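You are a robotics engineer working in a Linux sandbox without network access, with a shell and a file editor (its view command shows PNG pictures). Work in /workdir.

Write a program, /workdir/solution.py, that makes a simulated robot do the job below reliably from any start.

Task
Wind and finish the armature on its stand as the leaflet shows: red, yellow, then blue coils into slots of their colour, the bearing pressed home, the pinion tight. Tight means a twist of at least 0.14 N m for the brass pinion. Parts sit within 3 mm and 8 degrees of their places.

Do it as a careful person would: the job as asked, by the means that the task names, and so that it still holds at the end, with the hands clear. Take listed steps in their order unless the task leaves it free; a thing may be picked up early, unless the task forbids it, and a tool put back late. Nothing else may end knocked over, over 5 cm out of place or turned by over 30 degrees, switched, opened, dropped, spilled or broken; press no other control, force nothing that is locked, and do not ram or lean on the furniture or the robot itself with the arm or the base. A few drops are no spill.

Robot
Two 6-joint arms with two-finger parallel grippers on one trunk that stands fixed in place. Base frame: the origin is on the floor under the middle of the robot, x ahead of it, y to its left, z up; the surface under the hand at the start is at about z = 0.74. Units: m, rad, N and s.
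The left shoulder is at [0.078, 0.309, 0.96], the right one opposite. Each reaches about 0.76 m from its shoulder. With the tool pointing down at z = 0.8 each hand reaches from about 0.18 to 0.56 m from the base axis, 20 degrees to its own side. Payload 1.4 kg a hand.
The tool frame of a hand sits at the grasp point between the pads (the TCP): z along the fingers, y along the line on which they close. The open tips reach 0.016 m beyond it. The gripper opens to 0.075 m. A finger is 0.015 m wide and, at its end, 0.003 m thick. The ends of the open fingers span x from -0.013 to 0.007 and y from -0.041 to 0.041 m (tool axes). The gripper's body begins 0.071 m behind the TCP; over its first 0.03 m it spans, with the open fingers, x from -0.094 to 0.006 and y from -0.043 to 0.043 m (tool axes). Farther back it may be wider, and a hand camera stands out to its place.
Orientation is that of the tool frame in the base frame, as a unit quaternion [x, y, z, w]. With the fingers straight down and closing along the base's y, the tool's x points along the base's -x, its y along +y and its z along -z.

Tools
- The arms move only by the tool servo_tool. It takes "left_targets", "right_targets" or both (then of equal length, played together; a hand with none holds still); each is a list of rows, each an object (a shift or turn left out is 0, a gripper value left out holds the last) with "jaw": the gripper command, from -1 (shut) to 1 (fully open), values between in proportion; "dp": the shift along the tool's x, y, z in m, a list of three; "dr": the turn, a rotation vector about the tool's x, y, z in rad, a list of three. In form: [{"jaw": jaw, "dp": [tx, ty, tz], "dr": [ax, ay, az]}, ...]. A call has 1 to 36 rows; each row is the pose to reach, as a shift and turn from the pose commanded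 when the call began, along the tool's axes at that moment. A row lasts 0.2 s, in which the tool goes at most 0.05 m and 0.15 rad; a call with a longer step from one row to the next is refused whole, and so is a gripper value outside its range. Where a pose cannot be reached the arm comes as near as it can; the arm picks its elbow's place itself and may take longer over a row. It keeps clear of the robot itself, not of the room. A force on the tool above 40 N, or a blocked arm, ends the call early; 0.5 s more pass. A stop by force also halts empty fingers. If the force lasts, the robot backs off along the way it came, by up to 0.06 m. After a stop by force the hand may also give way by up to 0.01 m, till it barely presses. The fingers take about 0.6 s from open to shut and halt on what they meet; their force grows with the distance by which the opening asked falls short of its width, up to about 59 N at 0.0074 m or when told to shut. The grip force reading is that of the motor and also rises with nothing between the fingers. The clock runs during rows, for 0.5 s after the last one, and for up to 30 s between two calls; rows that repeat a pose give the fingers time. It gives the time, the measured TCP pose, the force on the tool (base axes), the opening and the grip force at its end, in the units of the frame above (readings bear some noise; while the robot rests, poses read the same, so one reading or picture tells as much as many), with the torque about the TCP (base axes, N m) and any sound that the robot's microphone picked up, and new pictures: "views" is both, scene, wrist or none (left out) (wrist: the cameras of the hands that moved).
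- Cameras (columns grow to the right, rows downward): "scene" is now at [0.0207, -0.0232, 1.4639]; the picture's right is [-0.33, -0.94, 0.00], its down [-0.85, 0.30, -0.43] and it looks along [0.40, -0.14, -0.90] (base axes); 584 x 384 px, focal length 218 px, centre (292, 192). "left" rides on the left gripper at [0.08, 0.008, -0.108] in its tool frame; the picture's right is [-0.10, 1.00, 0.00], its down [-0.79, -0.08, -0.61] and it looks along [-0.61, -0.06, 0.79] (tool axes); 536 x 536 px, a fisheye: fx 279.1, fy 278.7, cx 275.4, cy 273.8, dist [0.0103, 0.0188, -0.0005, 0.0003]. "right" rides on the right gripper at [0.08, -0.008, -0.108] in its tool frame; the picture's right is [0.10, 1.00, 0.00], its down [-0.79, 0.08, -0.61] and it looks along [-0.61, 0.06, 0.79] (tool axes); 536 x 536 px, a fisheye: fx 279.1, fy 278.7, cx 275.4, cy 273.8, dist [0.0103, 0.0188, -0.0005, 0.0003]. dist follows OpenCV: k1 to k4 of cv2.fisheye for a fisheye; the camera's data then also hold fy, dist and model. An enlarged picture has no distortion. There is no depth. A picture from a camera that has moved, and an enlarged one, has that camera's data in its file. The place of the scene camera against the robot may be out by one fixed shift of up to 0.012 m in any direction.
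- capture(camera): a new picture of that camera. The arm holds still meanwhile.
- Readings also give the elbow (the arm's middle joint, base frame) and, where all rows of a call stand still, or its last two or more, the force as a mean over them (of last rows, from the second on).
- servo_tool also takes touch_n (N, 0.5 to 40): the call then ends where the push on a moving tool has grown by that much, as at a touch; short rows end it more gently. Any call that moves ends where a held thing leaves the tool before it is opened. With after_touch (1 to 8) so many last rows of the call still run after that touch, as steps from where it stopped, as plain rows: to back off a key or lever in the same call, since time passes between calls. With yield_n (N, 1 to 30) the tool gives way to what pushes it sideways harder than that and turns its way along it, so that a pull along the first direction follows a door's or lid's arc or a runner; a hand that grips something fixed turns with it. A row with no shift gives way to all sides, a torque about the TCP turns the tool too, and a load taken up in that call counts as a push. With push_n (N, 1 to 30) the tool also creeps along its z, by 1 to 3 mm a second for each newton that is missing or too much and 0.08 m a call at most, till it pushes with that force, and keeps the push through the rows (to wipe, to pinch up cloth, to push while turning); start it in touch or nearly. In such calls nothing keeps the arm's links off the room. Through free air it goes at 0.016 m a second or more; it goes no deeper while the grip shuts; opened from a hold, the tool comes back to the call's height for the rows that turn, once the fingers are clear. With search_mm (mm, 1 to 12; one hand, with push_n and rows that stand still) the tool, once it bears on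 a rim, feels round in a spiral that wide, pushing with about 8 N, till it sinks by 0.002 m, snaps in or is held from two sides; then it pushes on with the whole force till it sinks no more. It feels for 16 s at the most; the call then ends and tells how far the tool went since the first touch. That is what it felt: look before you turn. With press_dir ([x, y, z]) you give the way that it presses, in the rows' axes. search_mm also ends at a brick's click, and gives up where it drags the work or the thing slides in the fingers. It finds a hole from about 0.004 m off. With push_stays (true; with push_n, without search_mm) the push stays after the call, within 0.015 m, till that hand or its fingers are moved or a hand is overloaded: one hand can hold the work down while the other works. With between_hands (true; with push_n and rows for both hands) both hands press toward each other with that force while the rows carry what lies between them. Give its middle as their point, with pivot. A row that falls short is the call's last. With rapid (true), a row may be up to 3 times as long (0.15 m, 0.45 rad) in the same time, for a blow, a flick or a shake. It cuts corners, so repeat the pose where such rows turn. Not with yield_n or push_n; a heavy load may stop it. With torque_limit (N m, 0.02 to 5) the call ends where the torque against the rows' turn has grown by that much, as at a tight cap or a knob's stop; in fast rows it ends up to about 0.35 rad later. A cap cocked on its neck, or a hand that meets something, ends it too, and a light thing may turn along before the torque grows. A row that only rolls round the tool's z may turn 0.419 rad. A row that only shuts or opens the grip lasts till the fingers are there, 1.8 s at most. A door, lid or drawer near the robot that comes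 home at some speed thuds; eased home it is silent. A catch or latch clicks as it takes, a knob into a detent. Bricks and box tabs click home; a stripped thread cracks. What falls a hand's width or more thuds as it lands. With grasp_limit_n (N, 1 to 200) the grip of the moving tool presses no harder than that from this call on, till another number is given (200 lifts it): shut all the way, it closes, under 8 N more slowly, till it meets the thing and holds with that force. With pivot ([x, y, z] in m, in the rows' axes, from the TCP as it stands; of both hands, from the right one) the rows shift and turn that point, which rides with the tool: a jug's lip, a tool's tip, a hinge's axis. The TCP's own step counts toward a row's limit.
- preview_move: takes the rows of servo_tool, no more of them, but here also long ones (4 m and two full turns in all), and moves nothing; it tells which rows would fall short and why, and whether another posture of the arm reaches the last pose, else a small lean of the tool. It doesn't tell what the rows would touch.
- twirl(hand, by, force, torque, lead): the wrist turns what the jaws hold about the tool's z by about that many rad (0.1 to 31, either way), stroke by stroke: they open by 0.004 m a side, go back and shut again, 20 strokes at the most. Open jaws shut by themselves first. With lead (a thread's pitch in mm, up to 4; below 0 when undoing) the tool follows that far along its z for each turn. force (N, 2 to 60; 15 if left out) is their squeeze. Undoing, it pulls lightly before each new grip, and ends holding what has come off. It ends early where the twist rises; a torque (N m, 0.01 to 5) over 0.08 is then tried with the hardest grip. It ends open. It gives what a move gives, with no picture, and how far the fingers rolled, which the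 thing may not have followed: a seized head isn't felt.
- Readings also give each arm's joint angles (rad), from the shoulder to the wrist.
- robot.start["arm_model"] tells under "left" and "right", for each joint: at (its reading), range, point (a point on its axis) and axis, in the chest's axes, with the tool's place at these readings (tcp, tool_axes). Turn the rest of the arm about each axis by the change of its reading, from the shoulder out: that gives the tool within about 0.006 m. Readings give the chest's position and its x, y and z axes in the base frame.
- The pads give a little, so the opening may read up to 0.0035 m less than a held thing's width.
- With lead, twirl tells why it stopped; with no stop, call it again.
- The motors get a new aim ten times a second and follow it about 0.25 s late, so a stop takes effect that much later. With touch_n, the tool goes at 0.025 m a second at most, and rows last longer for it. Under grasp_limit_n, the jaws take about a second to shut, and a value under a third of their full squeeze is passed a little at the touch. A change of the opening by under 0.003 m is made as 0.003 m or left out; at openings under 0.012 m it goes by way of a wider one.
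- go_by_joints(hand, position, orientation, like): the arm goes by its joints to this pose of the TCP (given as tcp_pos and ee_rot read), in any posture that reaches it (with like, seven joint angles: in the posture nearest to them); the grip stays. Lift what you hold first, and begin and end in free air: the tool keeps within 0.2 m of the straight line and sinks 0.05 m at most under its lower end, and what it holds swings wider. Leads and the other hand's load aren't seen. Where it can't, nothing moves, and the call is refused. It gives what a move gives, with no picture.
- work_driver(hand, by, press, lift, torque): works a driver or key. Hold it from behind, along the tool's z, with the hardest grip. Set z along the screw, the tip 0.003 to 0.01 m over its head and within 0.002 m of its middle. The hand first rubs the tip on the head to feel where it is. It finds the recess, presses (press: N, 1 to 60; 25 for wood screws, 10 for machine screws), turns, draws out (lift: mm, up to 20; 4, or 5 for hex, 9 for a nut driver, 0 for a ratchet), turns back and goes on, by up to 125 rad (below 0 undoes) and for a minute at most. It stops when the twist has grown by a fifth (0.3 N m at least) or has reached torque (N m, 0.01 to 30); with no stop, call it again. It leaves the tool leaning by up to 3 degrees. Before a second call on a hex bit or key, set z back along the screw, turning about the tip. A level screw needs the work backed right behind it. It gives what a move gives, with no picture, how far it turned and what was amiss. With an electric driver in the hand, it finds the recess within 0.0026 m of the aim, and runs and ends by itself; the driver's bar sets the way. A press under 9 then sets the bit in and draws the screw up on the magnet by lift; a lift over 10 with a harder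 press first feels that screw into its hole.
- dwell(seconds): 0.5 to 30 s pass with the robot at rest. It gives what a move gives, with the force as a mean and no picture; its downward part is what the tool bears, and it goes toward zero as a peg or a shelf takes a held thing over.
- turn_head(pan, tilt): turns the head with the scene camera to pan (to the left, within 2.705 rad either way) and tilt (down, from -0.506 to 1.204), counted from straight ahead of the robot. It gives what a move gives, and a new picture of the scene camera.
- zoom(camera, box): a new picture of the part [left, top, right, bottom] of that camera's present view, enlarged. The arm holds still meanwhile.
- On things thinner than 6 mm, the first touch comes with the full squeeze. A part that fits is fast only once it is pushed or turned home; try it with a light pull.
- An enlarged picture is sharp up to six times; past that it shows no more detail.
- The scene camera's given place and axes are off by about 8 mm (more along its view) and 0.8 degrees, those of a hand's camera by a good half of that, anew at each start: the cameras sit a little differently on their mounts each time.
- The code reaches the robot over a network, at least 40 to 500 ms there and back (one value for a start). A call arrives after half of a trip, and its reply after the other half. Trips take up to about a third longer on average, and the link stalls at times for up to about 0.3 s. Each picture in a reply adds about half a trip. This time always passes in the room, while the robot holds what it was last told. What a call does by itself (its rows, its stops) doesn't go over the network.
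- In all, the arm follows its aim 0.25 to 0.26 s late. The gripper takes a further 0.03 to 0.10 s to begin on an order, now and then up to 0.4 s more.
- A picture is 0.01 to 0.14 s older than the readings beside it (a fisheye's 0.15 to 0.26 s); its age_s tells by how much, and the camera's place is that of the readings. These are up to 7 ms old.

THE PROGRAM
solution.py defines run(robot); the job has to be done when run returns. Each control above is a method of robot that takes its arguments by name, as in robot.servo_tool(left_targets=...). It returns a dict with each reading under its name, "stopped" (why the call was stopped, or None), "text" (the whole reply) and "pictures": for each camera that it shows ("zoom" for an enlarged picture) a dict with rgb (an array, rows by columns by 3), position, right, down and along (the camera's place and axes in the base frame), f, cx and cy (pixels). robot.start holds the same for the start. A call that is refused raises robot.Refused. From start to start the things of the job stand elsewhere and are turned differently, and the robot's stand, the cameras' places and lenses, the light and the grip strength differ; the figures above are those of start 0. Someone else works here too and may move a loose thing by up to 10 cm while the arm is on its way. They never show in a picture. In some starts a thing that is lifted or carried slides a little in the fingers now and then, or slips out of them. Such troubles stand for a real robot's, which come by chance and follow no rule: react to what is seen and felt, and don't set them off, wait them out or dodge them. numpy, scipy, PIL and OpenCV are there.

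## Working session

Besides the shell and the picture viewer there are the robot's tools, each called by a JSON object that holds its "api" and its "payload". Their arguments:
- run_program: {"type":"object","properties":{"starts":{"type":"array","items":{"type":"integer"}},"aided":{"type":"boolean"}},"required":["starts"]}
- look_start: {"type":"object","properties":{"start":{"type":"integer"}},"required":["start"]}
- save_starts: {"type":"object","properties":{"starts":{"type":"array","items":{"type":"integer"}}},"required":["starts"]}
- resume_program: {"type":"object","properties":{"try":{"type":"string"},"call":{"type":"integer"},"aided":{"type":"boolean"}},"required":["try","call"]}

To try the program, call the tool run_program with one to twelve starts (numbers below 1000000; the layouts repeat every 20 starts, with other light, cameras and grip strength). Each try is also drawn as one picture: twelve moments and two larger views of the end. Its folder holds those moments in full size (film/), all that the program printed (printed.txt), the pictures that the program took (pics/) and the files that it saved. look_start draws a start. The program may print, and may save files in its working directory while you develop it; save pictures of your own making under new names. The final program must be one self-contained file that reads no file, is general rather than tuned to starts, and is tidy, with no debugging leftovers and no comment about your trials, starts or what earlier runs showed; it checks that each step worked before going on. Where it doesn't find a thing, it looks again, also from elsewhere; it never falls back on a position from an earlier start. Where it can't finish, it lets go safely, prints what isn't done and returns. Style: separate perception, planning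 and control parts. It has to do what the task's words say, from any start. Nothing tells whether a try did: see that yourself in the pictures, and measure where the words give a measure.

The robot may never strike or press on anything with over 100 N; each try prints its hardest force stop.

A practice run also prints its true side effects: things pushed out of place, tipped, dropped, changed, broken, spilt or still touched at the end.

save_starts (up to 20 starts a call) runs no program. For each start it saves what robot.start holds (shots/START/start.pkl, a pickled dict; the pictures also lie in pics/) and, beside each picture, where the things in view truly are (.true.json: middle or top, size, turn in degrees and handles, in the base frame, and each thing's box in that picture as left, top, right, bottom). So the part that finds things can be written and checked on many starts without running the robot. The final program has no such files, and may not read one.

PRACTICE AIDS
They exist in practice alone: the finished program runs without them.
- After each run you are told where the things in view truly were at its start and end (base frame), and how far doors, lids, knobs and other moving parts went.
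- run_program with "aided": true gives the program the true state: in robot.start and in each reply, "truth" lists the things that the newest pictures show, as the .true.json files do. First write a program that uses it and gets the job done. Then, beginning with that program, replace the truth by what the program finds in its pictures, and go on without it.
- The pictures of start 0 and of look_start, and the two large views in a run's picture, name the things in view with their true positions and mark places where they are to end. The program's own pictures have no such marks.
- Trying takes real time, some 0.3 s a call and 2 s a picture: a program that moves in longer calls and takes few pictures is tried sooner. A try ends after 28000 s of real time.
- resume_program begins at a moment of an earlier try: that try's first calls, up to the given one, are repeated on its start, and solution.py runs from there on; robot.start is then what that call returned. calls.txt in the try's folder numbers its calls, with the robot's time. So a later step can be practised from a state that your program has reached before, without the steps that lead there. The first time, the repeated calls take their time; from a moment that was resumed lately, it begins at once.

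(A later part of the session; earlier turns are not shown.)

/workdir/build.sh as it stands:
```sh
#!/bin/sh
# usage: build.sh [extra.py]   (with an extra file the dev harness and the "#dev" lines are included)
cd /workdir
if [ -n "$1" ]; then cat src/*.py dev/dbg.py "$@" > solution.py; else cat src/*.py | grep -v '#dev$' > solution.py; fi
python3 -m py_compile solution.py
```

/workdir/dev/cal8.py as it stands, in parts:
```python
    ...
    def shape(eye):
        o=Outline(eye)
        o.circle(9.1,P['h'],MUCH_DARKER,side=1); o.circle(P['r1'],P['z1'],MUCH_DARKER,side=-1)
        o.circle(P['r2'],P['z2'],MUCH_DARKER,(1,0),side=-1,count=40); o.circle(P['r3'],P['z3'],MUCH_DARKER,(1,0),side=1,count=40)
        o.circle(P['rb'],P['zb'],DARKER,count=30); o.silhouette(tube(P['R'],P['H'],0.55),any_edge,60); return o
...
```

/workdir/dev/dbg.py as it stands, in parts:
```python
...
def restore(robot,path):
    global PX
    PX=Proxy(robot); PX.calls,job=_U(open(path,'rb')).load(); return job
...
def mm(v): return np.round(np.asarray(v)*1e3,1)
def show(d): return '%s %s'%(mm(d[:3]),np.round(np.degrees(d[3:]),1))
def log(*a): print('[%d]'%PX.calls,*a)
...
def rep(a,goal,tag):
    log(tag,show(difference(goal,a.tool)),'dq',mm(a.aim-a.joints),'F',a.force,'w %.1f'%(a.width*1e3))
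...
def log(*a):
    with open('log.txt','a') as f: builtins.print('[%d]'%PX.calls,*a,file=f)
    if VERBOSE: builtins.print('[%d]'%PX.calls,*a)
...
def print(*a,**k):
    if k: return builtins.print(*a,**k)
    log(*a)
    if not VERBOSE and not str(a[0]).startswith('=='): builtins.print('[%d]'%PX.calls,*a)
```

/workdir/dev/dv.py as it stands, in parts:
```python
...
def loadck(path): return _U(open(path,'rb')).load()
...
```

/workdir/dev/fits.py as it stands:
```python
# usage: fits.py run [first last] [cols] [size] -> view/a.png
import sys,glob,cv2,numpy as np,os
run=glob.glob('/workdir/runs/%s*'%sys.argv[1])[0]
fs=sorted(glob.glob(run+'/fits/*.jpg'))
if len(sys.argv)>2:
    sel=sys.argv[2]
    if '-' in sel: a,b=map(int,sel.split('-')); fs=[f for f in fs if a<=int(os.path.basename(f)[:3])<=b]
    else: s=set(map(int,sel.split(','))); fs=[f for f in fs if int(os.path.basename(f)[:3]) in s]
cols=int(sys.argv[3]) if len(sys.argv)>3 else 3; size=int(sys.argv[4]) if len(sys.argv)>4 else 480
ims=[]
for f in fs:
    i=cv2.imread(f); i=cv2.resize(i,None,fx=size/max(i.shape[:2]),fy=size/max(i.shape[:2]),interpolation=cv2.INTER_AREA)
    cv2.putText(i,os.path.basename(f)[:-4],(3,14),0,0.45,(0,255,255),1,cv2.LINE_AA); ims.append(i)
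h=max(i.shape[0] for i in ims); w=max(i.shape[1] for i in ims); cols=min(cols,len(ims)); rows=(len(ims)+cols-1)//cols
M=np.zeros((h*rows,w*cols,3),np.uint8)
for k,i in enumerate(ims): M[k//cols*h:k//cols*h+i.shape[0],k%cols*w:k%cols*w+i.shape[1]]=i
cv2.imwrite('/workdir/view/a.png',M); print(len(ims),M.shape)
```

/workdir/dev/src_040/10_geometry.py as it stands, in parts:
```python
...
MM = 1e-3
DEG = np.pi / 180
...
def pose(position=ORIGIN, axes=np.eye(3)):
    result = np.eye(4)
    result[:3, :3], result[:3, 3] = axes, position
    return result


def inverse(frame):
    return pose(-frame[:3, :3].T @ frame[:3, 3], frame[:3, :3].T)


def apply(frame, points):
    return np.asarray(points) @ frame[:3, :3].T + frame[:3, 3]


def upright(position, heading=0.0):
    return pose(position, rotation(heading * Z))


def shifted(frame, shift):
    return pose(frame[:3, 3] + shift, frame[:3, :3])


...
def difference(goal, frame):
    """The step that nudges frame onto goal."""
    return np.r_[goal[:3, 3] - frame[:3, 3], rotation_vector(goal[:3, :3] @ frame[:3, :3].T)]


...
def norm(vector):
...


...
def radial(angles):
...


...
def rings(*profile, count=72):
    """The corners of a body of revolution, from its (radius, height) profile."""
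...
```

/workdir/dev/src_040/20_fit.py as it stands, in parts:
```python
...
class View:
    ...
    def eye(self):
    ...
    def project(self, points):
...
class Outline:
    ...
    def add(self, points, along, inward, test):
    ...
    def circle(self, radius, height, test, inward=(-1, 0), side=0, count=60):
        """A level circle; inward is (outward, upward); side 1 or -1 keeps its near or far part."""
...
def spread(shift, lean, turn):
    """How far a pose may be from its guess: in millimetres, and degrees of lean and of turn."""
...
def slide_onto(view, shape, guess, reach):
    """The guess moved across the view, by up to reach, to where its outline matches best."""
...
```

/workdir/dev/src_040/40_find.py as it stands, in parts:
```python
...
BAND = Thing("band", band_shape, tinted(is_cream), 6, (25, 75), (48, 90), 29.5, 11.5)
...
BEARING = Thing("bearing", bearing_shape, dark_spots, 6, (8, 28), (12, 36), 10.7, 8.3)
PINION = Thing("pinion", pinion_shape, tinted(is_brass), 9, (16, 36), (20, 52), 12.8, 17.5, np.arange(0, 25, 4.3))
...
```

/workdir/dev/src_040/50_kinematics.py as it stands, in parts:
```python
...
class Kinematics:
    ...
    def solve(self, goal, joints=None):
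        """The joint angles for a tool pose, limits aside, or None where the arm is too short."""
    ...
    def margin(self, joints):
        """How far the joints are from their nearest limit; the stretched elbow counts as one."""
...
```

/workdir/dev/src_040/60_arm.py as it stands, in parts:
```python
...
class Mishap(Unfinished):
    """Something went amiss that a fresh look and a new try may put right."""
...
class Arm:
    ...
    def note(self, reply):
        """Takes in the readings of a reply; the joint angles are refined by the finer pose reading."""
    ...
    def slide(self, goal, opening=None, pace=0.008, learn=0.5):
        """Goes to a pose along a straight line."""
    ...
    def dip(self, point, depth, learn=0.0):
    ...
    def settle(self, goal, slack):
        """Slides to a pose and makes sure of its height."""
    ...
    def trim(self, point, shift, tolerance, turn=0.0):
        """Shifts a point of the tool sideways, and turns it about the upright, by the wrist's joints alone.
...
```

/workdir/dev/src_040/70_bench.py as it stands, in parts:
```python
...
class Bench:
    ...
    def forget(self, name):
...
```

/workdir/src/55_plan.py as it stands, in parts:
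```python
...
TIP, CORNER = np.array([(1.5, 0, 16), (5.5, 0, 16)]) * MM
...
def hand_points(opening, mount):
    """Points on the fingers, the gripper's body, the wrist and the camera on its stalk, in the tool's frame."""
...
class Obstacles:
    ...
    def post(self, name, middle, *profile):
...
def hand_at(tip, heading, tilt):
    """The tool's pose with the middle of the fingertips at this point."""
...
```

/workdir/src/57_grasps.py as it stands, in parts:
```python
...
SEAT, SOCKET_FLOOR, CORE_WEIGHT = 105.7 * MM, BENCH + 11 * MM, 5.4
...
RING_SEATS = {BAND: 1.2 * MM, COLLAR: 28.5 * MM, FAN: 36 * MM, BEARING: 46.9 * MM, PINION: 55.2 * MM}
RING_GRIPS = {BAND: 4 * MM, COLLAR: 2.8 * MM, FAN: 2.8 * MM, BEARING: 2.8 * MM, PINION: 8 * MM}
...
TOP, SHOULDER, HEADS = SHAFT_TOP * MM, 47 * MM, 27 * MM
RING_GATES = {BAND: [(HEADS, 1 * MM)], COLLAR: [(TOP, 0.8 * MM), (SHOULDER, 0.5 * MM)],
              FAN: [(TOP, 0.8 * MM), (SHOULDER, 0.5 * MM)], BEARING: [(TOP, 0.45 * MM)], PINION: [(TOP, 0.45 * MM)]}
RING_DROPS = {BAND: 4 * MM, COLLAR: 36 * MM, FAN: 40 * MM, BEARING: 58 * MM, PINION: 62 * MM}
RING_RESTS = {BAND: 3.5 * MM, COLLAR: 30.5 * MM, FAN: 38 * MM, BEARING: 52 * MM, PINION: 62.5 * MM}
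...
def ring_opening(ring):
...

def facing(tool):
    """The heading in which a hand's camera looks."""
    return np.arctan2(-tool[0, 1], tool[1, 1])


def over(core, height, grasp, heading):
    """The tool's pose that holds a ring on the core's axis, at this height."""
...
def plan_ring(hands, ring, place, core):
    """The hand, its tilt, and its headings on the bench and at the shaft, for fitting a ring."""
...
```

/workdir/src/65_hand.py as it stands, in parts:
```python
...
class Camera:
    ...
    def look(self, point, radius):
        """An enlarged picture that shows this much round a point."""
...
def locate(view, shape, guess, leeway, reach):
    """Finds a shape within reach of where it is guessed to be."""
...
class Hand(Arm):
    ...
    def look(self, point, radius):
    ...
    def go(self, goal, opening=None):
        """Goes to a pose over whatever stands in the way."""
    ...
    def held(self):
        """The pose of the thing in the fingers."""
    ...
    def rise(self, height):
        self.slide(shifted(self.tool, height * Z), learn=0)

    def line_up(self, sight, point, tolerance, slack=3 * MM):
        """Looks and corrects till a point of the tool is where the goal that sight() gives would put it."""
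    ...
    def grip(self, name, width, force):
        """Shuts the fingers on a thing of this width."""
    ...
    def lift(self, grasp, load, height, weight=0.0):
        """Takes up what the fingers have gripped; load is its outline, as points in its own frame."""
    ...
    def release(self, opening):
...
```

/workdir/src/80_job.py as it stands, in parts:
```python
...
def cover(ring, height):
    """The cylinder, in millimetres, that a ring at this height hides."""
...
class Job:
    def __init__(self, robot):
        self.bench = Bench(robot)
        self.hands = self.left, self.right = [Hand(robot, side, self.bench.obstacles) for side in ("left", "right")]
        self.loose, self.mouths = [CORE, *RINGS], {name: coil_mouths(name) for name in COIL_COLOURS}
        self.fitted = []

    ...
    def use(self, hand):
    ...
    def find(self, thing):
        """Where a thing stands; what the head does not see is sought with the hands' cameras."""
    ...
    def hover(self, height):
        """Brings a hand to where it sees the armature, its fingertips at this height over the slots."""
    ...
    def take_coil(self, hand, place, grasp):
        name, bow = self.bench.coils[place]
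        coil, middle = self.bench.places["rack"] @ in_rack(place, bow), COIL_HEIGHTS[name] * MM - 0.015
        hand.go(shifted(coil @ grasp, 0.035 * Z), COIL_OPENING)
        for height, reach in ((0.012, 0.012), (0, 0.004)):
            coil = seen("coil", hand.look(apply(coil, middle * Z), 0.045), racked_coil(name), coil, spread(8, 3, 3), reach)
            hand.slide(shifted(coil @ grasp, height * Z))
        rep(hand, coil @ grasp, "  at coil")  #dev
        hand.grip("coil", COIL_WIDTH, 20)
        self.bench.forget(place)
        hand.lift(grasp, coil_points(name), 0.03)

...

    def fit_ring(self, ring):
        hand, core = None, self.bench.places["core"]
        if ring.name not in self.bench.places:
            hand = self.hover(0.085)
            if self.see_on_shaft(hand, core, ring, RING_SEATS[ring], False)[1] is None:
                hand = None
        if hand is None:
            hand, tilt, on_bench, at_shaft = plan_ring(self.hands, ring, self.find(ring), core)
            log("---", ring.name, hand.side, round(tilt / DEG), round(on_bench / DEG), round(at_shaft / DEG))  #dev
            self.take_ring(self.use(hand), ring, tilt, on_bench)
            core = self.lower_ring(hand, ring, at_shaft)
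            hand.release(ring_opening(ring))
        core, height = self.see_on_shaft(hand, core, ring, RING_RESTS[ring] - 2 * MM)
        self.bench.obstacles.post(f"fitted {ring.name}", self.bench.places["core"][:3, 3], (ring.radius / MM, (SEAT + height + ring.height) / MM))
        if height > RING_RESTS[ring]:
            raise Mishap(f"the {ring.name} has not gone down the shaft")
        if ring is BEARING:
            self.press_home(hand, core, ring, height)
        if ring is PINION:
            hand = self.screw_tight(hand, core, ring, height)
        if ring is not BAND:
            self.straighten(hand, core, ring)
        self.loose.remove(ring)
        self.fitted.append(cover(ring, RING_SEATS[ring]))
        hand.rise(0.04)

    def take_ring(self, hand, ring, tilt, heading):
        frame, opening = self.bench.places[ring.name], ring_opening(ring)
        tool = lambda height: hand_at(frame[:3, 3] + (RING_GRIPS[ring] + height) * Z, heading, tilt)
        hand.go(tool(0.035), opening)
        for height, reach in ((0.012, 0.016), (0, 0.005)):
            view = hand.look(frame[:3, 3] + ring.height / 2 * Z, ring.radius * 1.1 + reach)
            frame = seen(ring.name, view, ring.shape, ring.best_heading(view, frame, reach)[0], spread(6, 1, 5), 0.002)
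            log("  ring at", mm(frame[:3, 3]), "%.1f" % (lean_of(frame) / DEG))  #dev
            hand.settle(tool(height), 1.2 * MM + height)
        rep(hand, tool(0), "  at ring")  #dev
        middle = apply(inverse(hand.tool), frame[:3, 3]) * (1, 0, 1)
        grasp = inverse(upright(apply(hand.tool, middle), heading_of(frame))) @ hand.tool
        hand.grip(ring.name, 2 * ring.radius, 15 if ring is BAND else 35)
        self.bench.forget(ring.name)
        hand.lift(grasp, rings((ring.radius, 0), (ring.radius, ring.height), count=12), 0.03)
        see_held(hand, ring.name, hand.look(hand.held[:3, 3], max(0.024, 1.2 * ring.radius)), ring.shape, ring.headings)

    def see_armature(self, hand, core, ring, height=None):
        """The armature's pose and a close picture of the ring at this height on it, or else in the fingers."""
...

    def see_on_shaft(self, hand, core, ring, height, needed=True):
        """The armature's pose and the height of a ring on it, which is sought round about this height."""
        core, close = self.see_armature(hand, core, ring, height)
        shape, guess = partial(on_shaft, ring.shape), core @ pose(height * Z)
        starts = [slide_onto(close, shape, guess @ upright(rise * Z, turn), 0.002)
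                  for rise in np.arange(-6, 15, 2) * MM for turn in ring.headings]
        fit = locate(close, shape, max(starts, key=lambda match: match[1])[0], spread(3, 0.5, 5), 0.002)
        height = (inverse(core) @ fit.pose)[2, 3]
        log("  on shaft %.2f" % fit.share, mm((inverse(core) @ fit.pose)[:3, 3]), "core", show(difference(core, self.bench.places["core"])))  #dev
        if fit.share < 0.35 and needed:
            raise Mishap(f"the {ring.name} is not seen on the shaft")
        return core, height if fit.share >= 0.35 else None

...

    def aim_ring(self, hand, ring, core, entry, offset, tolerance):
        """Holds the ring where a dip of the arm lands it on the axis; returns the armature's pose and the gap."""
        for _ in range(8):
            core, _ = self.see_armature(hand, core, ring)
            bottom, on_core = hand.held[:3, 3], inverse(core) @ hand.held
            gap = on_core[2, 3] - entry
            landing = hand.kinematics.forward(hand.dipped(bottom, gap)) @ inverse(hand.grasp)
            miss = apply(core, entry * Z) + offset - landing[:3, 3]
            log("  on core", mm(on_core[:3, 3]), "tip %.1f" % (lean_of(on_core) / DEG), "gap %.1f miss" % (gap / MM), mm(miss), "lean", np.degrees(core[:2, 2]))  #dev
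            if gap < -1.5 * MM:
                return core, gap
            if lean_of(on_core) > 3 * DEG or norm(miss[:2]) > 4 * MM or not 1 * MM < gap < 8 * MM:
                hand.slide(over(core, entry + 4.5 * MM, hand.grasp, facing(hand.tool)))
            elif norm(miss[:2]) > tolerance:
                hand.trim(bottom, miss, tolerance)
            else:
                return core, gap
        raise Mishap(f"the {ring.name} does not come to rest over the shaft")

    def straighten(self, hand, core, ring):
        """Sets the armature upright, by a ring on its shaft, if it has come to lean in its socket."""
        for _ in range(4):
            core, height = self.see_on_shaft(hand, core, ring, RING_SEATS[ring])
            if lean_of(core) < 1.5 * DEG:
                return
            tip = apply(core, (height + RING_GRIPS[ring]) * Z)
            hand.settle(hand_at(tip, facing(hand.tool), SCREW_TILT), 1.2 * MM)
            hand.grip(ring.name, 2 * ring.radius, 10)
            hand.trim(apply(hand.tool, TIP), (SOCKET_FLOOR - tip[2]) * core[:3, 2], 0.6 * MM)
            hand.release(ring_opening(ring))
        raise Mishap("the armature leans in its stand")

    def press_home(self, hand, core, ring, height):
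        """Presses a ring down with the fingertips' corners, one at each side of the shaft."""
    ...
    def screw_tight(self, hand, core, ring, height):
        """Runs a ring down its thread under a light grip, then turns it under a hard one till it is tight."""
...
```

```bash
cd /workdir; head -22 runs/042_start12/log.txt | cut -c1-150; for n in 99 100 101; do grep -A24 "^\[$n\]" runs/042_start12/replies.txt | head -25| grep -E '^\[|right_(tcp|force|width|finger)|heard|stopped' | tr '\n' ' '; echo; done; grep -n -- '---\|on shaft\|trying' runs/042_start12/log.txt | cut -c1-130 | sed -n '2,60p'
```

```text
[91] --- yellow 2 None 0 right 48 -14.1
[99]   at coil [ -4.8  -3.4 -15.2] [-1.   1.2 -0.1] dq [  3.3   7.   20.6 -14.1  10.3   6.8] F [ 0.8 -1.1  1.7] w 63.5
[101]    [101] STOPPED stopped in row 4 (right hand): the held thing left the tool; the commanded pose is now the measured one
[101] trying again: stopped in row 4 (right hand): the held thing left the tool; the commanded pose is now the measured one
[108]   found band [ 512.4 -435.   740. ] 0.80 0.96
[109]   found collar [ 545.9 -152.9  740. ] 0.95 0.98
[110]   found fan [ 368.6 -212.   740. ] 0.95 1.00
[111]   found bearing [ 443.4 -410.9  740. ] 0.85 0.70
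[112]   found pinion [ 592.6 -435.1  740. ] 0.83 0.89
[116]   found rack [485.4 135.9 740. ] 0.73 0.85
[117] --- yellow 2 None 0 right 48 -14.2
[123]   at coil [-0.7 -1.1 -2.5] [0.1 0.4 0. ] dq [ 1.  -3.5  5.5 -8.3  3.6  7. ] F [-3.7 -2.  -0.2] w 63.5
[127]   in hand 0.83 [-0.8 -0.1 -2.6] [-0.6  1.1  0.3]
[127]   coil in mouth [-6.1 -7.3 28.3] [ 1.2 -0.   0.3]
[129]   in hand 0.84 [ 0.  0. -0.] [0.  0.  0.3]
[129]   coil in mouth [-0.3 -1.7 24.3] [ 0.4 -0.2  0. ]
[131]   in hand 0.80 [ 0.   0.1 -0. ] [ 0.2 -0.2 -0. ]
[131]   coil in mouth [-1.1 -0.9  4. ] [ 0.1 -0.2  0. ]
[136]   in hand 0.77 [ 0. -0.  0.] [-0.3  0.   0.2]
[136]   coil in mouth [ 0.7 -0.6  4.5] [-0.1 -0.7 -0.1]
[138]   in hand 0.68 [-0.2 -0.  -0.1] [ 0.5 -0.2 -1.7]
[138]   coil in mouth [ -0.9  -0.  -17.2] [ 0.2  0.4 -1.7]
[99] servo_tool {'right_targets': 7} right_tcp_pos: [0.5066, 0.1079, 0.8016] right_force: [0.8, -1.1, 1.7] right_width: 0.0635 right_finger_force: 0.0 [100] servo_tool {'right_targets': 3, 'grasp_limit_n': 20} 
[100] servo_tool {'right_targets': 3, 'grasp_limit_n': 20} right_tcp_pos: [0.503, 0.1095, 0.8019] right_force: [1.8, 1.3, 2.7] right_width: 0.0471 right_finger_force: 18.0 [101] servo_tool {'right_targets': 9} 
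[101] servo_tool {'right_targets': 9} right_tcp_pos: [0.5034, 0.1106, 0.816] right_force: [-2.5, -0.9, 0.2] right_width: 0.0407 right_finger_force: 0.1 stopped in row 4 (right hand): the held thing left the tool; the commanded pose is now the measured one [102] servo_tool {'right_targets': 1} 
4:[101] trying again: stopped in row 4 (right hand): the held thing left the tool; the commanded pose is now the measured one
11:[117] --- yellow 2 None 0 right 48 -14.2
24:[141] --- yellow 3 (1, -1) 0 left 4 -12.8
50:[194] --- yellow 1 None 0 right 36 -14.0
66:[221] --- blue 4 None 0 left 32 -2.2
85:[253] --- blue 5 (3, -1) 0 left 8 -3.8
97:[277] --- blue 3 None 0 left 36 -3.2
109:[295] --- band right 20 -15 26
121:[321]   on shaft 0.73 [-1.2  0.4  1.4] core [1.7 0.  0.7] [ 0.1  0.6 -0.1]
123:[322] --- collar right 20 17 26
141:[366]   on shaft 0.49 [-0.2  0.2 28.7] core [ 2.1 -0.7  0.6] [ 0.1  0.5 -0.1]
142:[368]   on shaft 0.54 [-0.2  0.2 28.7] core [ 2.2 -0.6  0.6] [ 0.1  0.5 -0.1]
144:[369] --- fan right 20 16 26
214:[530] trying again: the fan does not go over the shaft
217:[547]   on shaft 0.77 [ 0.2  0.3 36.1] core [ 1.2 -0.3  1. ] [ 0.2  0.4 -0.1]
218:[549]   on shaft 0.75 [ 0.1  0.2 36.2] core [ 1.1 -0.4  0.8] [ 0.2  0.4 -0. ]
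219:[551]   on shaft 0.76 [-0.   0.2 36.4] core [ 1.1 -0.5  0.5] [ 0.1  0.5 -0. ]
221:[552] --- bearing right 20 -15 26
245:[621]   on shaft 0.95 [ 0.1 -0.4 48.3] core [ 1.7 -0.2  0.5] [0.2 0.4 0. ]
248:[637]   on shaft 1.00 [-0.3 -0.2 47.3] core [1.8 0.1 1.3] [0.2 0.5 0.1]
249:[639]   on shaft 1.00 [-0.3 -0.2 47.4] core [ 1.8 -0.   1.3] [0.2 0.5 0.2]
251:[640] --- pinion right 25 -13 26
265:[669]   on shaft 0.94 [-0.2 -0.1 60.1] core [ 1.4 -0.1  0.4] [0.2 0.4 0. ]
266:[673]   on shaft 0.95 [-0.1 -0.4 60.2] core [1.7 0.7 1.5] [ 0.2  0.3 -0. ]
268:[681]   on shaft 0.97 [-0.1 -0.3 59.7] core [1.6 1.4 1.4] [ 0.2 -0.  -2.2]
270:[688]   on shaft 0.96 [-0.1 -0.3 59.2] core [1.4 1.  1.6] [ 0.2 -0.4 -2.2]
272:[695]   on shaft 0.96 [ 0.  -0.2 58.9] core [1.4 0.4 1.5] [ 0.1 -0.2 -2.3]
274:[703]   on shaft 0.96 [-0.  -0.5 58.4] core [0.7 1.2 1.4] [ 0.1 -0.3 -2.1]
276:[709]   on shaft 0.96 [ 0.  -0.1 57.8] core [0.9 1.1 1.4] [ 0.  -0.6 -2.1]
278:[716]   on shaft 0.96 [-0.  -0.6 57.7] core [1.5 1.1 1.6] [ 0.  -0.5 -2.2]
280:[724]   on shaft 0.96 [ 0.  -0.4 57.2] core [1.2 1.3 1.5] [ 0.  -0.4 -2.2]
282:[731]   on shaft 0.95 [-0.  -0.7 56.7] core [1.3 0.9 1.8] [ 0.  -0.4 -2.1]
284:[738]   on shaft 0.95 [-0.  -0.7 56.4] core [1.4 1.2 1.6] [-0.  -0.3 -2. ]
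286:[745]   on shaft 0.95 [ 0.  -0.5 55.9] core [1.  1.1 1.5] [-0.  -0.5 -2. ]
288:[751]   on shaft 0.97 [ 0.  -0.6 55.4] core [1.1 0.9 1.5] [ 0.  -0.5 -2.1]
332:[802]   on shaft 0.95 [-0.1 -0.2 55.2] core [0.9 1.3 1.4] [-0.  -0.7 -2.2]
345:[819]   on shaft 0.86 [-0.3 -0.2 54.9] core [1.6 0.4 1.5] [-0.1 -0.3 -2.3]
```

```bash
cd /workdir; sed -n '144,217p' runs/042_start12/log.txt | grep -v 'in hand' | cut -c1-130; sed -n '318,346p' runs/042_start12/log.txt | cut -c1-60 | tr '\n' ';'
```

```text
[369] --- fan right 20 16 26
[371]   ring at [ 370.4 -210.6  737.4] 0.6
[373]   ring at [ 370.5 -210.   737.5] 0.2
[374]   at ring [ 0.7 -0.1  0. ] [-0.1 -0.1 -0. ] dq [ 0.9 -4.3 -5.5  1.3  8.1  4.9] F [ 0.4 -0.2 -0.2] w 71.8
[383]   on core [-0.8  0.4 70.4] tip 0.3 gap 3.8 miss [ 1.1 -0.2 -0. ] lean [ 0.45 -0.16]
[394]   on core [ 0.7 -0.5 71.5] tip 0.9 gap 4.9 miss [-0.3  0.7  0. ] lean [ 0.47 -0.11]
[397]   dipped [ 0.1 -0.7 65. ] gap -1.6 lean [ 0.63 -0.09]
[400]   on core [-0.9  0.1 51. ] tip 0.5 gap 4.0 miss [ 1.4  0.2 -0. ] lean [ 0.41 -0.19]
[406]   on core [ 1.1  0.7 51.6] tip 0.3 gap 4.6 miss [-0.6 -0.4  0. ] lean [ 0.39 -0.22]
[413]   on core [ 0.7 -0.  52.1] tip 0.5 gap 5.1 miss [-0.   0.3  0. ] lean [ 0.43 -0.21]
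[416]   dipped [-0.  -0.3 46. ] gap -1.0 lean [ 0.4  -0.16]
[419]   dipped [-0.1 -0.3 46.2] gap -0.8 lean [ 0.45 -0.09]
[422]   on core [ 0.9  0.2 50.2] tip 0.8 gap 3.2 miss [-0.5  0.   0. ] lean [ 0.3  -0.23]
[432]   on core [ 0.3  0.1 51. ] tip 0.9 gap 4.0 miss [ 0.1  0.2 -0. ] lean [ 0.35 -0.22]
[435]   dipped [-0.4 -0.3 46. ] gap -1.0 lean [ 0.47 -0.21]
[438]   dipped [-0.6 -0.2 46.1] gap -0.9 lean [ 0.48 -0.08]
[441]   on core [ 0.2  0.3 51. ] tip 0.9 gap 4.0 miss [ 0.9  0.2 -0. ] lean [ 0.38 -0.13]
[457]   on core [ 0.4  1.2 52.1] tip 0.6 gap 5.1 miss [ 0.8 -0.6 -0. ] lean [ 0.39 -0.14]
[462]   on core [ 1.8  0.3 52.3] tip 1.2 gap 5.3 miss [-0.6  0.3  0. ] lean [ 0.4  -0.26]
[475]   on core [ 1.1  0.5 52.9] tip 1.1 gap 5.9 miss [0.2 0.2 0. ] lean [ 0.38 -0.13]
[478]   dipped [-0.1 -0.  46. ] gap -1.0 lean [ 0.42 -0.14]
[481]   dipped [-0.2  0.  45.9] gap -1.1 lean [ 0.44 -0.13]
[484]   on core [ 0.5  0.5 51.7] tip 1.2 gap 4.7 miss [-0.5 -0.5 -0. ] lean [ 0.38 -0.14]
[487]   on core [-0.3  0.2 51.5] tip 1.3 gap 4.5 miss [ 0.3 -0.2 -0. ] lean [ 0.38 -0.14]
[490]   dipped [-1.3 -0.3 46. ] gap -1.0 lean [ 0.47 -0.13]
[493]   dipped [-1.4 -0.2 45.9] gap -1.1 lean [ 0.44 -0.08]
[496]   on core [-0.7  0.2 52.5] tip 1.2 gap 5.5 miss [ 2.5  0.6 -0. ] lean [ 0.47 -0.11]
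[503]   on core [ 1.5  0.8 53.1] tip 1.5 gap 6.1 miss [0.3 0.1 0. ] lean [0.56 0.  ]
[506]   dipped [ 0.5  0.5 46. ] gap -1.0 lean [ 0.6  -0.04]
[509]   dipped [ 0.5  0.5 45.9] gap -1.1 lean [ 0.61 -0.02]
[512]   on core [ 1.3  1.  51.6] tip 1.4 gap 4.6 miss [-1.8 -1.2  0. ] lean [ 0.47 -0.08]
[516]   on core [-0.4  0.4 51.3] tip 1.5 gap 4.3 miss [-0.2 -0.7 -0. ] lean [ 0.43 -0.15]
[519]   on core [ 0.  -0.5 51.3] tip 1.8 gap 4.3 miss [-0.6  0.2 -0. ] lean [ 0.45 -0.16]
[523]   on core [-0.5 -0.5 51.2] tip 1.8 gap 4.2 miss [-0.   0.3 -0. ] lean [ 0.34 -0.2 ]
[526]   dipped [-1.4 -0.8 47.4] gap 0.4 lean [ 0.46 -0.14]
[529]   dipped [-1.9 -1.  46.9] gap -0.1 lean [ 0.48 -0.13]
[530] trying again: the fan does not go over the shaft
[536]   found bearing [ 443.4 -410.8  740. ] 0.86 0.70
[537]   found pinion [ 592.6 -435.2  740. ] 0.81 0.90
[547]   on shaft 0.77 [ 0.2  0.3 36.1] core [ 1.2 -0.3  1. ] [ 0.2  0.4 -0.1]
[784]     twist 0.03 21.2 w 23.6;[785]     twist 0.04 23.9 w 23.6;[786]     twist 0.08 26.4 w 23.6;[787]     twist 0.13 28.9 w 23.6;[788]     twist 0.04 32.2 w 23.6;[789]     twist 0.10 34.6 w 23.6;[790]     twist 0.10 37.4 w 23.6;[791]     twist 0.04 40.5 w 23.6;[792]     twist 0.09 43.0 w 23.6;[793]     twist 0.07 45.9 w 23.6;[794]     twist 0.11 48.5 w 23.6;[795]     twist 0.09 51.4 w 23.6;[796]     twist 0.11 54.1 w 23.6;[797]     twist 0.08 57.1 w 23.6;[802]   on shaft 0.95 [-0.1 -0.2 55.2] core [0.9 1.3 1.4] [-;[802]   tip off [-1.5 -1.  -0.1];[805]     twist -0.03 -55.7 w 23.9;[806]     twist 0.13 -53.7 w 23.9;[807]     twist 0.13 -50.9 w 23.9;[808]     twist 0.18 -48.3 w 23.9;[809]     twist 0.24 -45.9 w 23.9;[810]     twist 0.22 -43.0 w 23.9;[811]     twist 0.34 -40.8 w 23.9;[812]     twist 0.28 -37.7 w 23.9;[813]     twist 0.35 -35.3 w 23.9;[814]     twist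 0.35 -32.5 w 23.9;[815]     twist 0.68 -31.6 w 23.9;[819]   on shaft 0.86 [-0.3 -0.2 54.9] core [1.6 0.4 1.5] [-;[819] stopped the right arm cannot reach [ 0.45 -0.1   0.97];
```

```bash
cd /workdir; cat > dev/t.py <<'E'
import pickle,numpy as np,glob
np.set_printoptions(precision=1,suppress=True,linewidth=200)
f=open('/workdir/runs/042_start12/moves.pkl','rb')
while True:
    try: c,side,q0,path,q1,leads,w,learn,aim=pickle.load(f)
    except EOFError: break
    if 92<=c<=101 or 117<=c<=125: print(c,side,'q',np.degrees(path[-1]),'move',(path[-1]-q0)*1e3,'miss',(path[-1]-q1)*1e3,len(path),'lead+',leads[1][1:4]*1e3,'lead-',leads[-1][1:4]*1e3)
E
python3 dev/t.py
```

```text
93 left q [-50.2  -0.9  99.4  71.5  88.8  -3.3] move [-1764.2  -827.3   678.7   476.4  -507.7  -884.7] miss [ -2.5   5.9   3.2 -11.   -1.6  -1.7] 32 lead+ [26.9 16.1 24.6] lead- [-40.5 -21.5 -24.7]
95 right q [ 35.   64.7  48.8  38.1  52.1 -42.3] move [1436.7 1139.  -880.9 -639.4 -652.5 -728.9] miss [-1.3 -8.3  0.  -1.8  2.8  5.8] 38 lead+ [30.9 14.2 21.6] lead- [-40.3 -24.7 -26.2]
97 right q [ 35.   69.9  42.4  40.1  52.5 -43.1] move [  -2.1   81.4 -111.8   32.9    9.5   -7.1] miss [ 0.1 -2.  10.1 -7.5  3.2  2.3] 6 lead+ [28.4 14.2 21.6] lead- [-40.3 -24.7 -26.8]
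99 right q [ 35.4  70.   45.   36.5  54.2 -41. ] move [  7.5   0.2  54.9 -70.5  33.5  38. ] miss [ 0.6 13.4 23.3 -9.7  2.3  0.8] 4 lead+ [27.4 14.2 17.9] lead- [-40.3 -19.7 -26.8]
101 right q [ 35.5  67.7  39.8  42.6  53.4 -40.7] move [  0.  -25.2 -69.8  95.    0.    0. ] miss [ -0.4  -5.8 -55.4  69.3   2.3   0.1] 6 lead+ [27.4 19.2 17.9] lead- [-40.3 -19.7 -31.6]
119 right q [ 35.   64.8  48.7  38.2  52.1 -42.4] move [1440.3 1143.5 -893.1 -637.1 -652.9 -730.1] miss [-3.  -4.7 -2.2  5.4  1.3  1.7] 38 lead+ [27.4 18.6 17.7] lead- [-39.1 -19.7 -31.6]
121 right q [ 33.1  64.9  56.4  25.5  46.8 -40.6] move [ -36.9   -2.3  133.1 -215.5  -90.2   33.8] miss [-0.1  2.   7.7  2.7  2.3 -1. ] 12 lead+ [25.9 18.6 17.7] lead- [-39.1 -19.7 -30. ]
123 right q [ 33.3  65.1  59.   22.   47.8 -39.4] move [  3.4   5.6  52.6 -60.   19.5  20. ] miss [-2.2  3.1  4.1 -2.8 -5.4  0.5] 4 lead+ [25.9 22.5 17.7] lead- [-39.1 -19.7 -28.7]
125 right q [ 33.4  62.1  57.2  26.5  48.  -39.3] move [  0.  -48.4 -28.9  77.3   0.    0. ] miss [ 0.4  0.5 -9.8 14.4  0.  -0.1] 6 lead+ [27.5 24.5 17.7] lead- [-39.1 -19.7 -30.1]
```

```bash
cd /workdir; grep -E '^\[(96|98|120|122)\]' runs/042_start12/fits/log.txt | cut -c1-110; python3 dev/fits.py 042 96,98,120,122 4 420
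```

```text
[96] coil share 0.60 off [7.9 2.8 5. ] [-0.7 -0.1  0.3] doubt [0.1 0.6 0.1] [1.1 0.1 1.4]
[98] coil share 0.64 off [ 0.7  0.7 -0.8] [-0.7 -0.1 -1.9] doubt [0.1 0.7 0.1] [0.9 0.1 1.4]
[120] coil share 0.66 off [8.7 3.2 4.6] [ 6.2 -0.1 -0.1] doubt [0.1 0.5 0.1] [0.9 0.1 0.6]
[122] coil share 0.73 off [-0.4 -0.5 -0.3] [-0.2 -0.1 -1.1] doubt [0.1 0.6 0. ] [0.7 0.2 1.1]
4 (420, 1680, 3)
```

View /workdir/view/a.png

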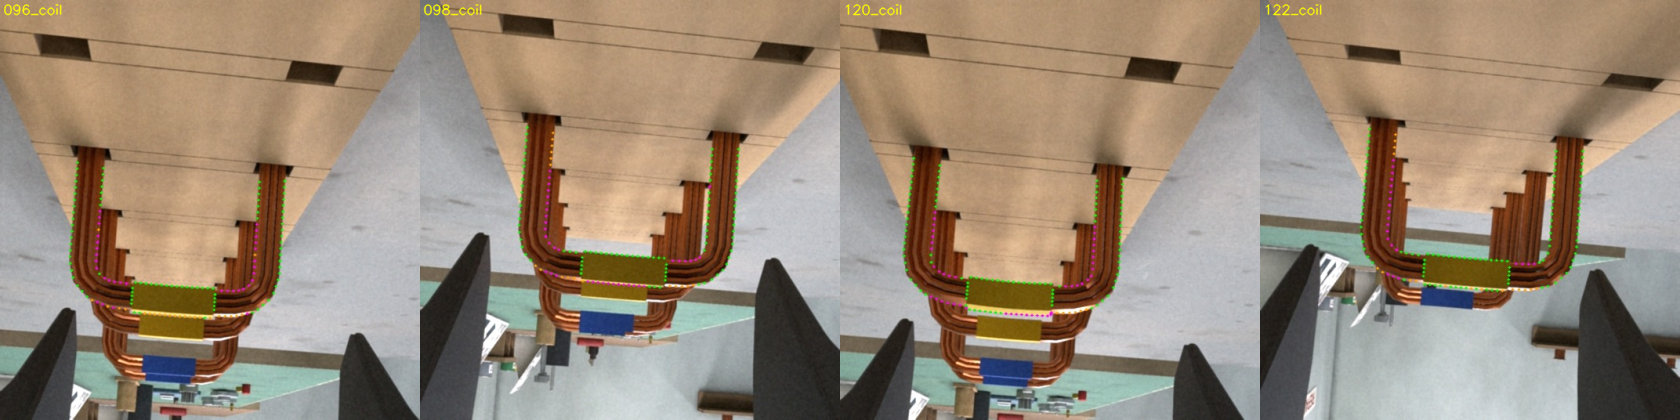

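```bash
cd /workdir; cat > dev/e32.py <<'E'
def run(robot):
    job=restore(robot,'/workdir/runs/040_start12/ck_red.pkl')
    L,R=job.hands; R.note(robot.start); L.note(robot.start); R.aim=R.joints.copy()
    core=job.bench.places['core']
    v=job.bench.camera.look(core[:3,3]+np.array([0,0.06,0.08]),0.15)
    im=np.clip(v.rgb*1.4,0,255).astype(np.uint8); im=cv2.resize(im,None,fx=1.5,fy=1.5,interpolation=cv2.INTER_CUBIC)
    for uv in v.project(apply(R.tool,hand_points(R.width,R.mount))): cv2.circle(im,tuple(np.rint(uv*1.5).astype(int)),1,(255,0,255),-1)
    cv2.circle(im,tuple(np.rint(v.project(apply(core,TOP*Z))*1.5).astype(int)),3,(0,255,0),-1)
    cv2.imwrite('a.png',im[...,::-1])
    L.go(hand_at(np.array([0.30,0.12,0.90]),-50*DEG,45*DEG))
    v=L.look(core[:3,3]+np.array([0,0.06,0.04]),0.15)
    im=np.clip(v.rgb*1.4,0,255).astype(np.uint8)
    for uv in v.project(apply(R.tool,hand_points(R.width,R.mount))): cv2.circle(im,tuple(np.rint(uv).astype(int)),1,(255,0,255),-1)
    cv2.imwrite('b.png',im[...,::-1])
    print(R.joints/DEG, R.tool[:3,3])
E
./build.sh dev/e32.py; sed -n 95,101p runs/042_start12/calls.txt
```

```text
95 237.2 s servo_tool
96 237.8 s zoom
97 240.9 s servo_tool
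98 241.3 s zoom
99 244.0 s servo_tool
100 246.4 s servo_tool
101 248.8 s servo_tool
```

{"api": "resume_program", "payload": {"try": "042_start12", "call": 99}}

```text
start 12: the program crashed; ended at 246 s after 2 calls; force stops 0; side effects: none; picture: runs/043_start12/film.png
truly, at the start (base frame, m): unwound core middle [0.53, -0.26, 0.828], turned -70.0 degrees; red sleeved coil middle [0.495, 0.038, 0.768], turned 0.0 degrees; red sleeved coil middle [0.495, 0.08, 0.768], turned 0.0 degrees; yellow sleeved coil middle [0.495, 0.122, 0.772], turned 0.0 degrees; yellow sleeved coil middle [0.495, 0.164, 0.772], turned 0.0 degrees; blue sleeved coil middle [0.495, 0.206, 0.776], turned 0.0 degrees; blue sleeved coil middle [0.495, 0.248, 0.776], turned 0.0 degrees; binding band middle [0.516, -0.43, 0.746], turned -85.0 degrees; shaft collar middle [0.553, -0.149, 0.744], turned -63.0 degrees; cooling fan middle [0.374, -0.207, 0.745], turned -99.0 degrees; ball bearing middle [0.447, -0.406, 0.744], turned -114.0 degrees; brass pinion middle [0.597, -0.431, 0.749], turned -122.0 degrees
truly, at the end (base frame, m): unwound core middle [0.458, -0.097, 0.833], turned -90.0 degrees; red sleeved coil middle [0.466, -0.097, 0.834], turned -90.0 degrees; red sleeved coil middle [0.45, -0.097, 0.835], turned 91.0 degrees; yellow sleeved coil middle [0.495, 0.122, 0.772], turned 0.0 degrees; yellow sleeved coil middle [0.495, 0.164, 0.772], turned 0.0 degrees; blue sleeved coil middle [0.495, 0.206, 0.776], turned 0.0 degrees; blue sleeved coil middle [0.495, 0.248, 0.776], turned 0.0 degrees; binding band middle [0.516, -0.43, 0.746], turned -85.0 degrees; shaft collar middle [0.553, -0.149, 0.744], turned -63.0 degrees; cooling fan middle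 [0.374, -0.207, 0.745], turned -99.0 degrees; ball bearing middle [0.447, -0.406, 0.744], turned -114.0 degrees; brass pinion middle [0.597, -0.431, 0.749], turned -122.0 degrees; leaflet middle [0.778, -0.157, 0.873], turned -83.0 degrees; large white wire reel middle [0.885, 0.32, 0.905], turned -40.0 degrees
Traceback (most recent call last):
  File "solution.py", line 2035, in run
    L.go(hand_at(np.array([0.30,0.12,0.90]),-50*DEG,45*DEG))
    ~~~~^^^^^^^^^^^^^^^^^^^^^^^^^^^^^^^^^^^^^^^^^^^^^^^^^^^^
  File "solution.py", line 1378, in go
    self.travel(route, opening)
    ~~~~~~~~~~~^^^^^^^^^^^^^^^^
  File "solution.py", line 1231, in travel
    self.follow(path, opening, 0.3)
    ~~~~~~~~~~~^^^^^^^^^^^^^^^^^^^^
  File "solution.py", line 2007, in _f
    try: _follow(s,path,opening,learn)
         ~~~~~~~^^^^^^^^^^^^^^^^^^^^^^
  File "solution.py", line 1210, in follow
    if not self.send(aims + [aims[-1], self.aim_for(path[-1])], opening):
           ~~~~~~~~~^^^^^^^^^^^^^^^^^^^^^^^^^^^^^^^^^^^^^^^^^^^^^^^^^^^^
  File "solution.py", line 1182, in send
    self.note(self.robot.servo_tool(**{f"{self.side}_targets": targets}, **options))
              ~~~~~~~~~~~~~~~~~~~~~^^^^^^^^^^^^^^^^^^^^^^^^^^^^^^^^^^^^^^^^^^^^^^^^
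  File "solution.py", line 1958, in call
    s.calls+=1; r=f(**k)
                  ~^^^^^
Refused: row 1 steps farther than a row can; nothing moved
```

```bash
cd /workdir; python3 -c "
import cv2,numpy as np
a,b=[cv2.imread('runs/043_start12/%s.png'%k) for k in 'ab']
b=cv2.resize(b,None,fx=a.shape[0]/b.shape[0],fy=a.shape[0]/b.shape[0])
cv2.imwrite('view/a.png',np.hstack([a,b]))"
```

```text
[ WARN:0@0.014] global loadsave.cpp:275 findDecoder imread_('runs/043_start12/b.png'): can't open/read file: check file path/integrity
Traceback (most recent call last):
  File "<string>", line 4, in <module>
    b=cv2.resize(b,None,fx=a.shape[0]/b.shape[0],fy=a.shape[0]/b.shape[0])
                                      ^^^^^^^
AttributeError: 'NoneType' object has no attribute 'shape'
```

View /workdir/view/a.png

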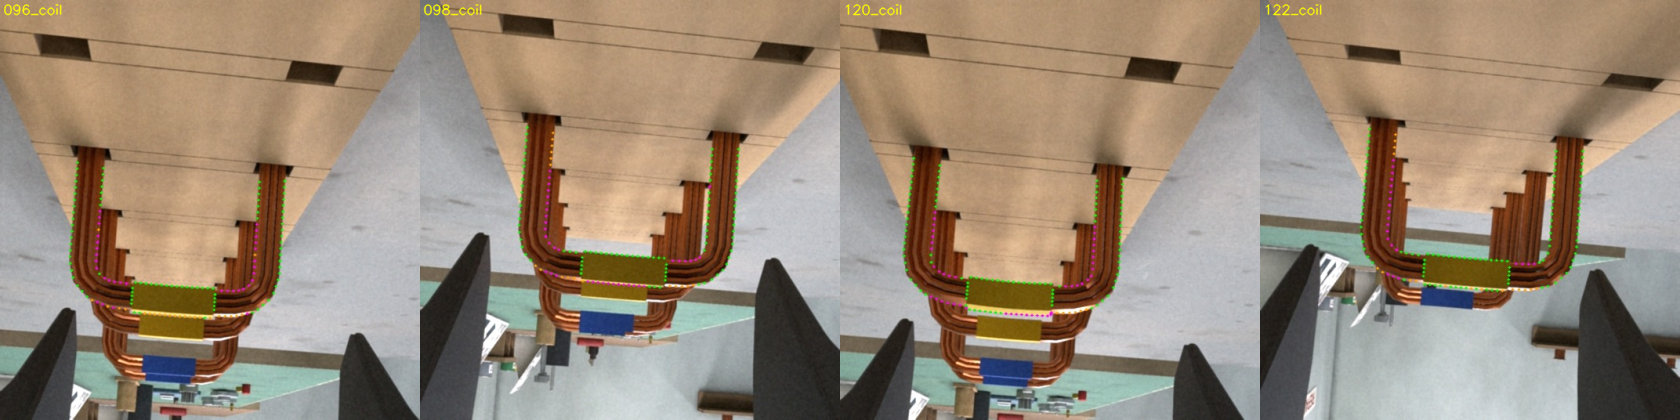

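View /workdir/runs/043_start12/a.png

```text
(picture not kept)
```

```bash
cd /workdir; cat > dev/t.py <<'E'
exec(open('/workdir/dev/dv.py').read())
calls,job=loadck('/workdir/runs/040_start12/ck_red.pkl')
k=job.right.kinematics; q=np.radians([35.4,70,45,36.5,54.2,-41])
link=np.eye(4); P=[]
for axis,cross,point,angle in zip(k.axes,k.crosses,k.points,q-k.home):
    P.append(apply(link,point)); t=np.eye(3)+np.sin(angle)*cross+(1-np.cos(angle))*cross@cross; link=link@pose(point-t@point,t)
print(np.array(P)); top=apply(job.bench.places['core'],TOP*Z); print(top)
for a,b in zip(P,P[1:]): print(min(norm(a+s*(b-a)-top) for s in np.linspace(0,1,50)))
E
python3 dev/t.py
```

```text
[[ 0.04  -0.305  0.917]
 [ 0.057 -0.294  0.958]
 [ 0.258 -0.15   1.051]
 [ 0.459 -0.005  1.004]
 [ 0.519  0.037  0.963]
 [ 0.492  0.043  0.917]]
[ 0.449 -0.104  0.912]
0.43826996758167996
0.2407280493591299
0.12664173254451264
0.13526078495973368
0.15396512465838763
```

```bash
cd /workdir; python3 - <<'E'
def sub(f,a,b):
    s=open(f).read(); assert s.count(a)==1,(f,a,s.count(a)); open(f,'w').write(s.replace(a,b))
def between(f,a,b,new):
    s=open(f).read(); i=s.index(a); j=s.index(b,i); open(f,'w').write(s[:i]+new+s[j:])
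J='src/80_job.py'
between(J,'    def fit_ring(self','    def take_ring(','''    def fit_ring(self, ring):
        core, height = self.bench.places["core"], None
        if ring in self.taken:
            hand = self.hover(0.085)
            core, height = self.seek_on_shaft(hand, core, ring)
        if height is None:
            hand, tilt, on_bench, at_shaft = plan_ring(self.hands, ring, self.find(ring), core)
            log("---", ring.name, hand.side, round(tilt / DEG), round(on_bench / DEG), round(at_shaft / DEG))  #dev
            self.take_ring(self.use(hand), ring, tilt, on_bench)
            hand.go(over(core, 0.082, hand.grasp, at_shaft))
            core, height = self.lower_ring(hand, ring, core, np.inf)
        self.bench.forget(ring.name)
        for _ in range(4):
            if height > RING_RESTS[ring]:
                self.grip_on_shaft(hand, core, ring, height)
                core, height = self.lower_ring(hand, ring, core, height + 2.5 * MM)
        if height > RING_RESTS[ring]:
            raise Mishap(f"the {ring.name} has not gone down the shaft")
        if ring is BEARING:
            self.press_home(hand, core, ring, height)
        if ring is PINION:
            hand = self.screw_tight(hand, core, ring, height)
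        if ring is not BAND:
            self.straighten(hand, core, ring)
        self.loose.remove(ring)
        self.fitted.append(cover(ring, RING_SEATS[ring]))
        hand.rise(0.04)

''')
sub(J,'''        self.bench.forget(ring.name)
        hand.lift(grasp, rings((ring.radius, 0), (ring.radius, ring.height), count=12), 0.03)
''','''        self.bench.forget(ring.name)
        self.taken.add(ring)
        hand.lift(grasp, ring_points(ring), 0.03)
''')
sub(J,'hand.grip(ring.name, 2 * ring.radius, 15 if ring is BAND else 35)','hand.grip(ring.name, 2 * ring.radius, ring_squeeze(ring))')
sub(J,'self.fitted = []','self.taken, self.fitted = set(), []')
between(J,'    def see_on_shaft(self','    def aim_ring(','''    def match_on_shaft(self, hand, core, ring, height):
        """How well a ring is seen on the shaft round about this height, the armature's pose and the ring's height."""
        core, close = self.see_armature(hand, core, ring, height)
        shape, guess = partial(on_shaft, ring.shape), core @ pose(height * Z)
        starts = [slide_onto(close, shape, guess @ upright(rise * Z, turn), 0.002)
                  for rise in np.arange(-6, 11, 2) * MM for turn in ring.headings]
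        fit = locate(close, shape, max(starts, key=lambda match: match[1])[0], spread(3, 0.5, 5), 0.002)
        log("  on shaft %.2f" % fit.share, mm((inverse(core) @ fit.pose)[:3, 3]), "core", show(difference(core, self.bench.places["core"])))  #dev
        return fit.share, core, (inverse(core) @ fit.pose)[2, 3]

    def see_on_shaft(self, hand, core, ring, height):
        share, core, height = self.match_on_shaft(hand, core, ring, height)
        if share < 0.3:
            raise Mishap(f"the {ring.name} is not seen on the shaft")
        return core, height

    def seek_on_shaft(self, hand, core, ring):
        """The armature's pose and a ring's height on it, wherever it may have come to rest; None if it is not on."""
        best = 0.3, core, None
        for height in (RING_RESTS[ring] - 2 * MM, *(entry - 4 * MM for entry, _ in RING_GATES[ring][::-1])):
            if best[0] < 0.45:
                best = max(best, self.match_on_shaft(hand, core, ring, height), key=lambda match: match[0])
        if best[2] is not None:
            top = (SEAT + best[2] + ring.height) / MM
            self.bench.obstacles.post(f"fitted {ring.name}", self.bench.places["core"][:3, 3], (ring.radius / MM, top))
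        return best[1:]

    def grip_on_shaft(self, hand, core, ring, height):
        frame = core @ pose(height * Z)
        hand.settle(pose(apply(frame, RING_GRIPS[ring] * Z) - hand.tool[:3, :3] @ TIP, hand.tool[:3, :3]), 1.2 * MM)
        hand.grip(ring.name, 2 * ring.radius, 15)
        hand.grasp, hand.load = inverse(frame) @ hand.tool, ring_points(ring)

    def lower_ring(self, hand, ring, core, below):
        """Brings the held ring down, lining it up above each place below this height where the shaft widens.

        Lets go, and returns the armature's pose and the ring's height on it.
        """
        core, passed = self.see_armature(hand, core, ring)[0], True
        for entry, tolerance in RING_GATES[ring]:
            if passed and entry < below:
                hand.slide(over(core, entry + 4.5 * MM, hand.grasp, facing(hand.tool)))
                core, passed = self.pass_gate(hand, ring, core, entry, tolerance, 8 if entry == TOP else 3)
                if entry == TOP and not passed:
                    raise Mishap(f"the {ring.name} does not go over the shaft")
                hand.source = None
        if passed:
            hand.slide(over(core, RING_DROPS[ring], hand.grasp, facing(hand.tool)), learn=0)
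        hand.release(ring_opening(ring))
        core, height = self.seek_on_shaft(hand, core, ring)
        if height is None:
            raise Mishap(f"the {ring.name} is not seen on the shaft")
        return core, height

    def pass_gate(self, hand, ring, core, entry, tolerance, tries):
        """Eases the held ring down past this height; where it catches, it tries a little to each side."""
        for attempt in range(tries):
            if attempt:
                hand.dip(hand.held[:3, 3], -5 * MM)
            offset = 0.35 * MM * np.sqrt(max(attempt - 1, 0)) * radial(facing(hand.tool) + 2.4 * (attempt - 2))
            core, gap = self.aim_ring(hand, ring, core, entry, offset, tolerance)
            for _ in range(2):
                if gap > -1.5 * MM:
                    hand.dip(hand.held[:3, 3], gap + 3.5 * MM)
                    core, _ = self.see_armature(hand, core, ring)
                    gap = (inverse(core) @ hand.held)[2, 3] - entry
                    log("  dipped", mm((inverse(core) @ hand.held)[:3, 3]), "gap %.1f" % (gap / MM), "lean", np.degrees(core[:2, 2]))  #dev
            if gap < -1.5 * MM:
                return core, True
        return core, False

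''')
between(J,'            tip = apply(core, (height + RING_GRIPS[ring]) * Z)\n            hand.settle','            hand.release(ring_opening(ring))\n        raise Mishap("the armature leans','''            self.grip_on_shaft(hand, core, ring, height)
            tip = apply(hand.tool, TIP)
            hand.trim(tip, (SOCKET_FLOOR - tip[2]) * core[:3, 2], 0.6 * MM)
''')
sub(J,'''        rep(hand, coil @ grasp, "  at coil")  #dev
''','''        rep(hand, coil @ grasp, "  at coil")  #dev
        hand.line_up(lambda: coil @ grasp, lambda: TIP, 2.5 * MM)
''')
sub('src/57_grasps.py','''def facing(tool):''','''def ring_squeeze(ring):
    return 15 if ring is BAND else 35


def ring_points(ring):
    return rings((ring.radius, 0), (ring.radius, ring.height), count=12)


def facing(tool):''')
sub('src/65_hand.py','''        self.slide(shifted(self.tool, height * Z), learn=0)
''','''        """Goes straight up or, at the end of its reach, swings up by the shoulder."""
        goal = shifted(self.tool, height * Z)
        if self.kinematics.margin(self.kinematics.solve(goal)) > 2 * DEG:
            self.slide(goal, learn=0)
        else:
            self.dip(self.tool[:3, 3], -height)
''')
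E
./build.sh dev/full.py
```

```text
(no output)
```

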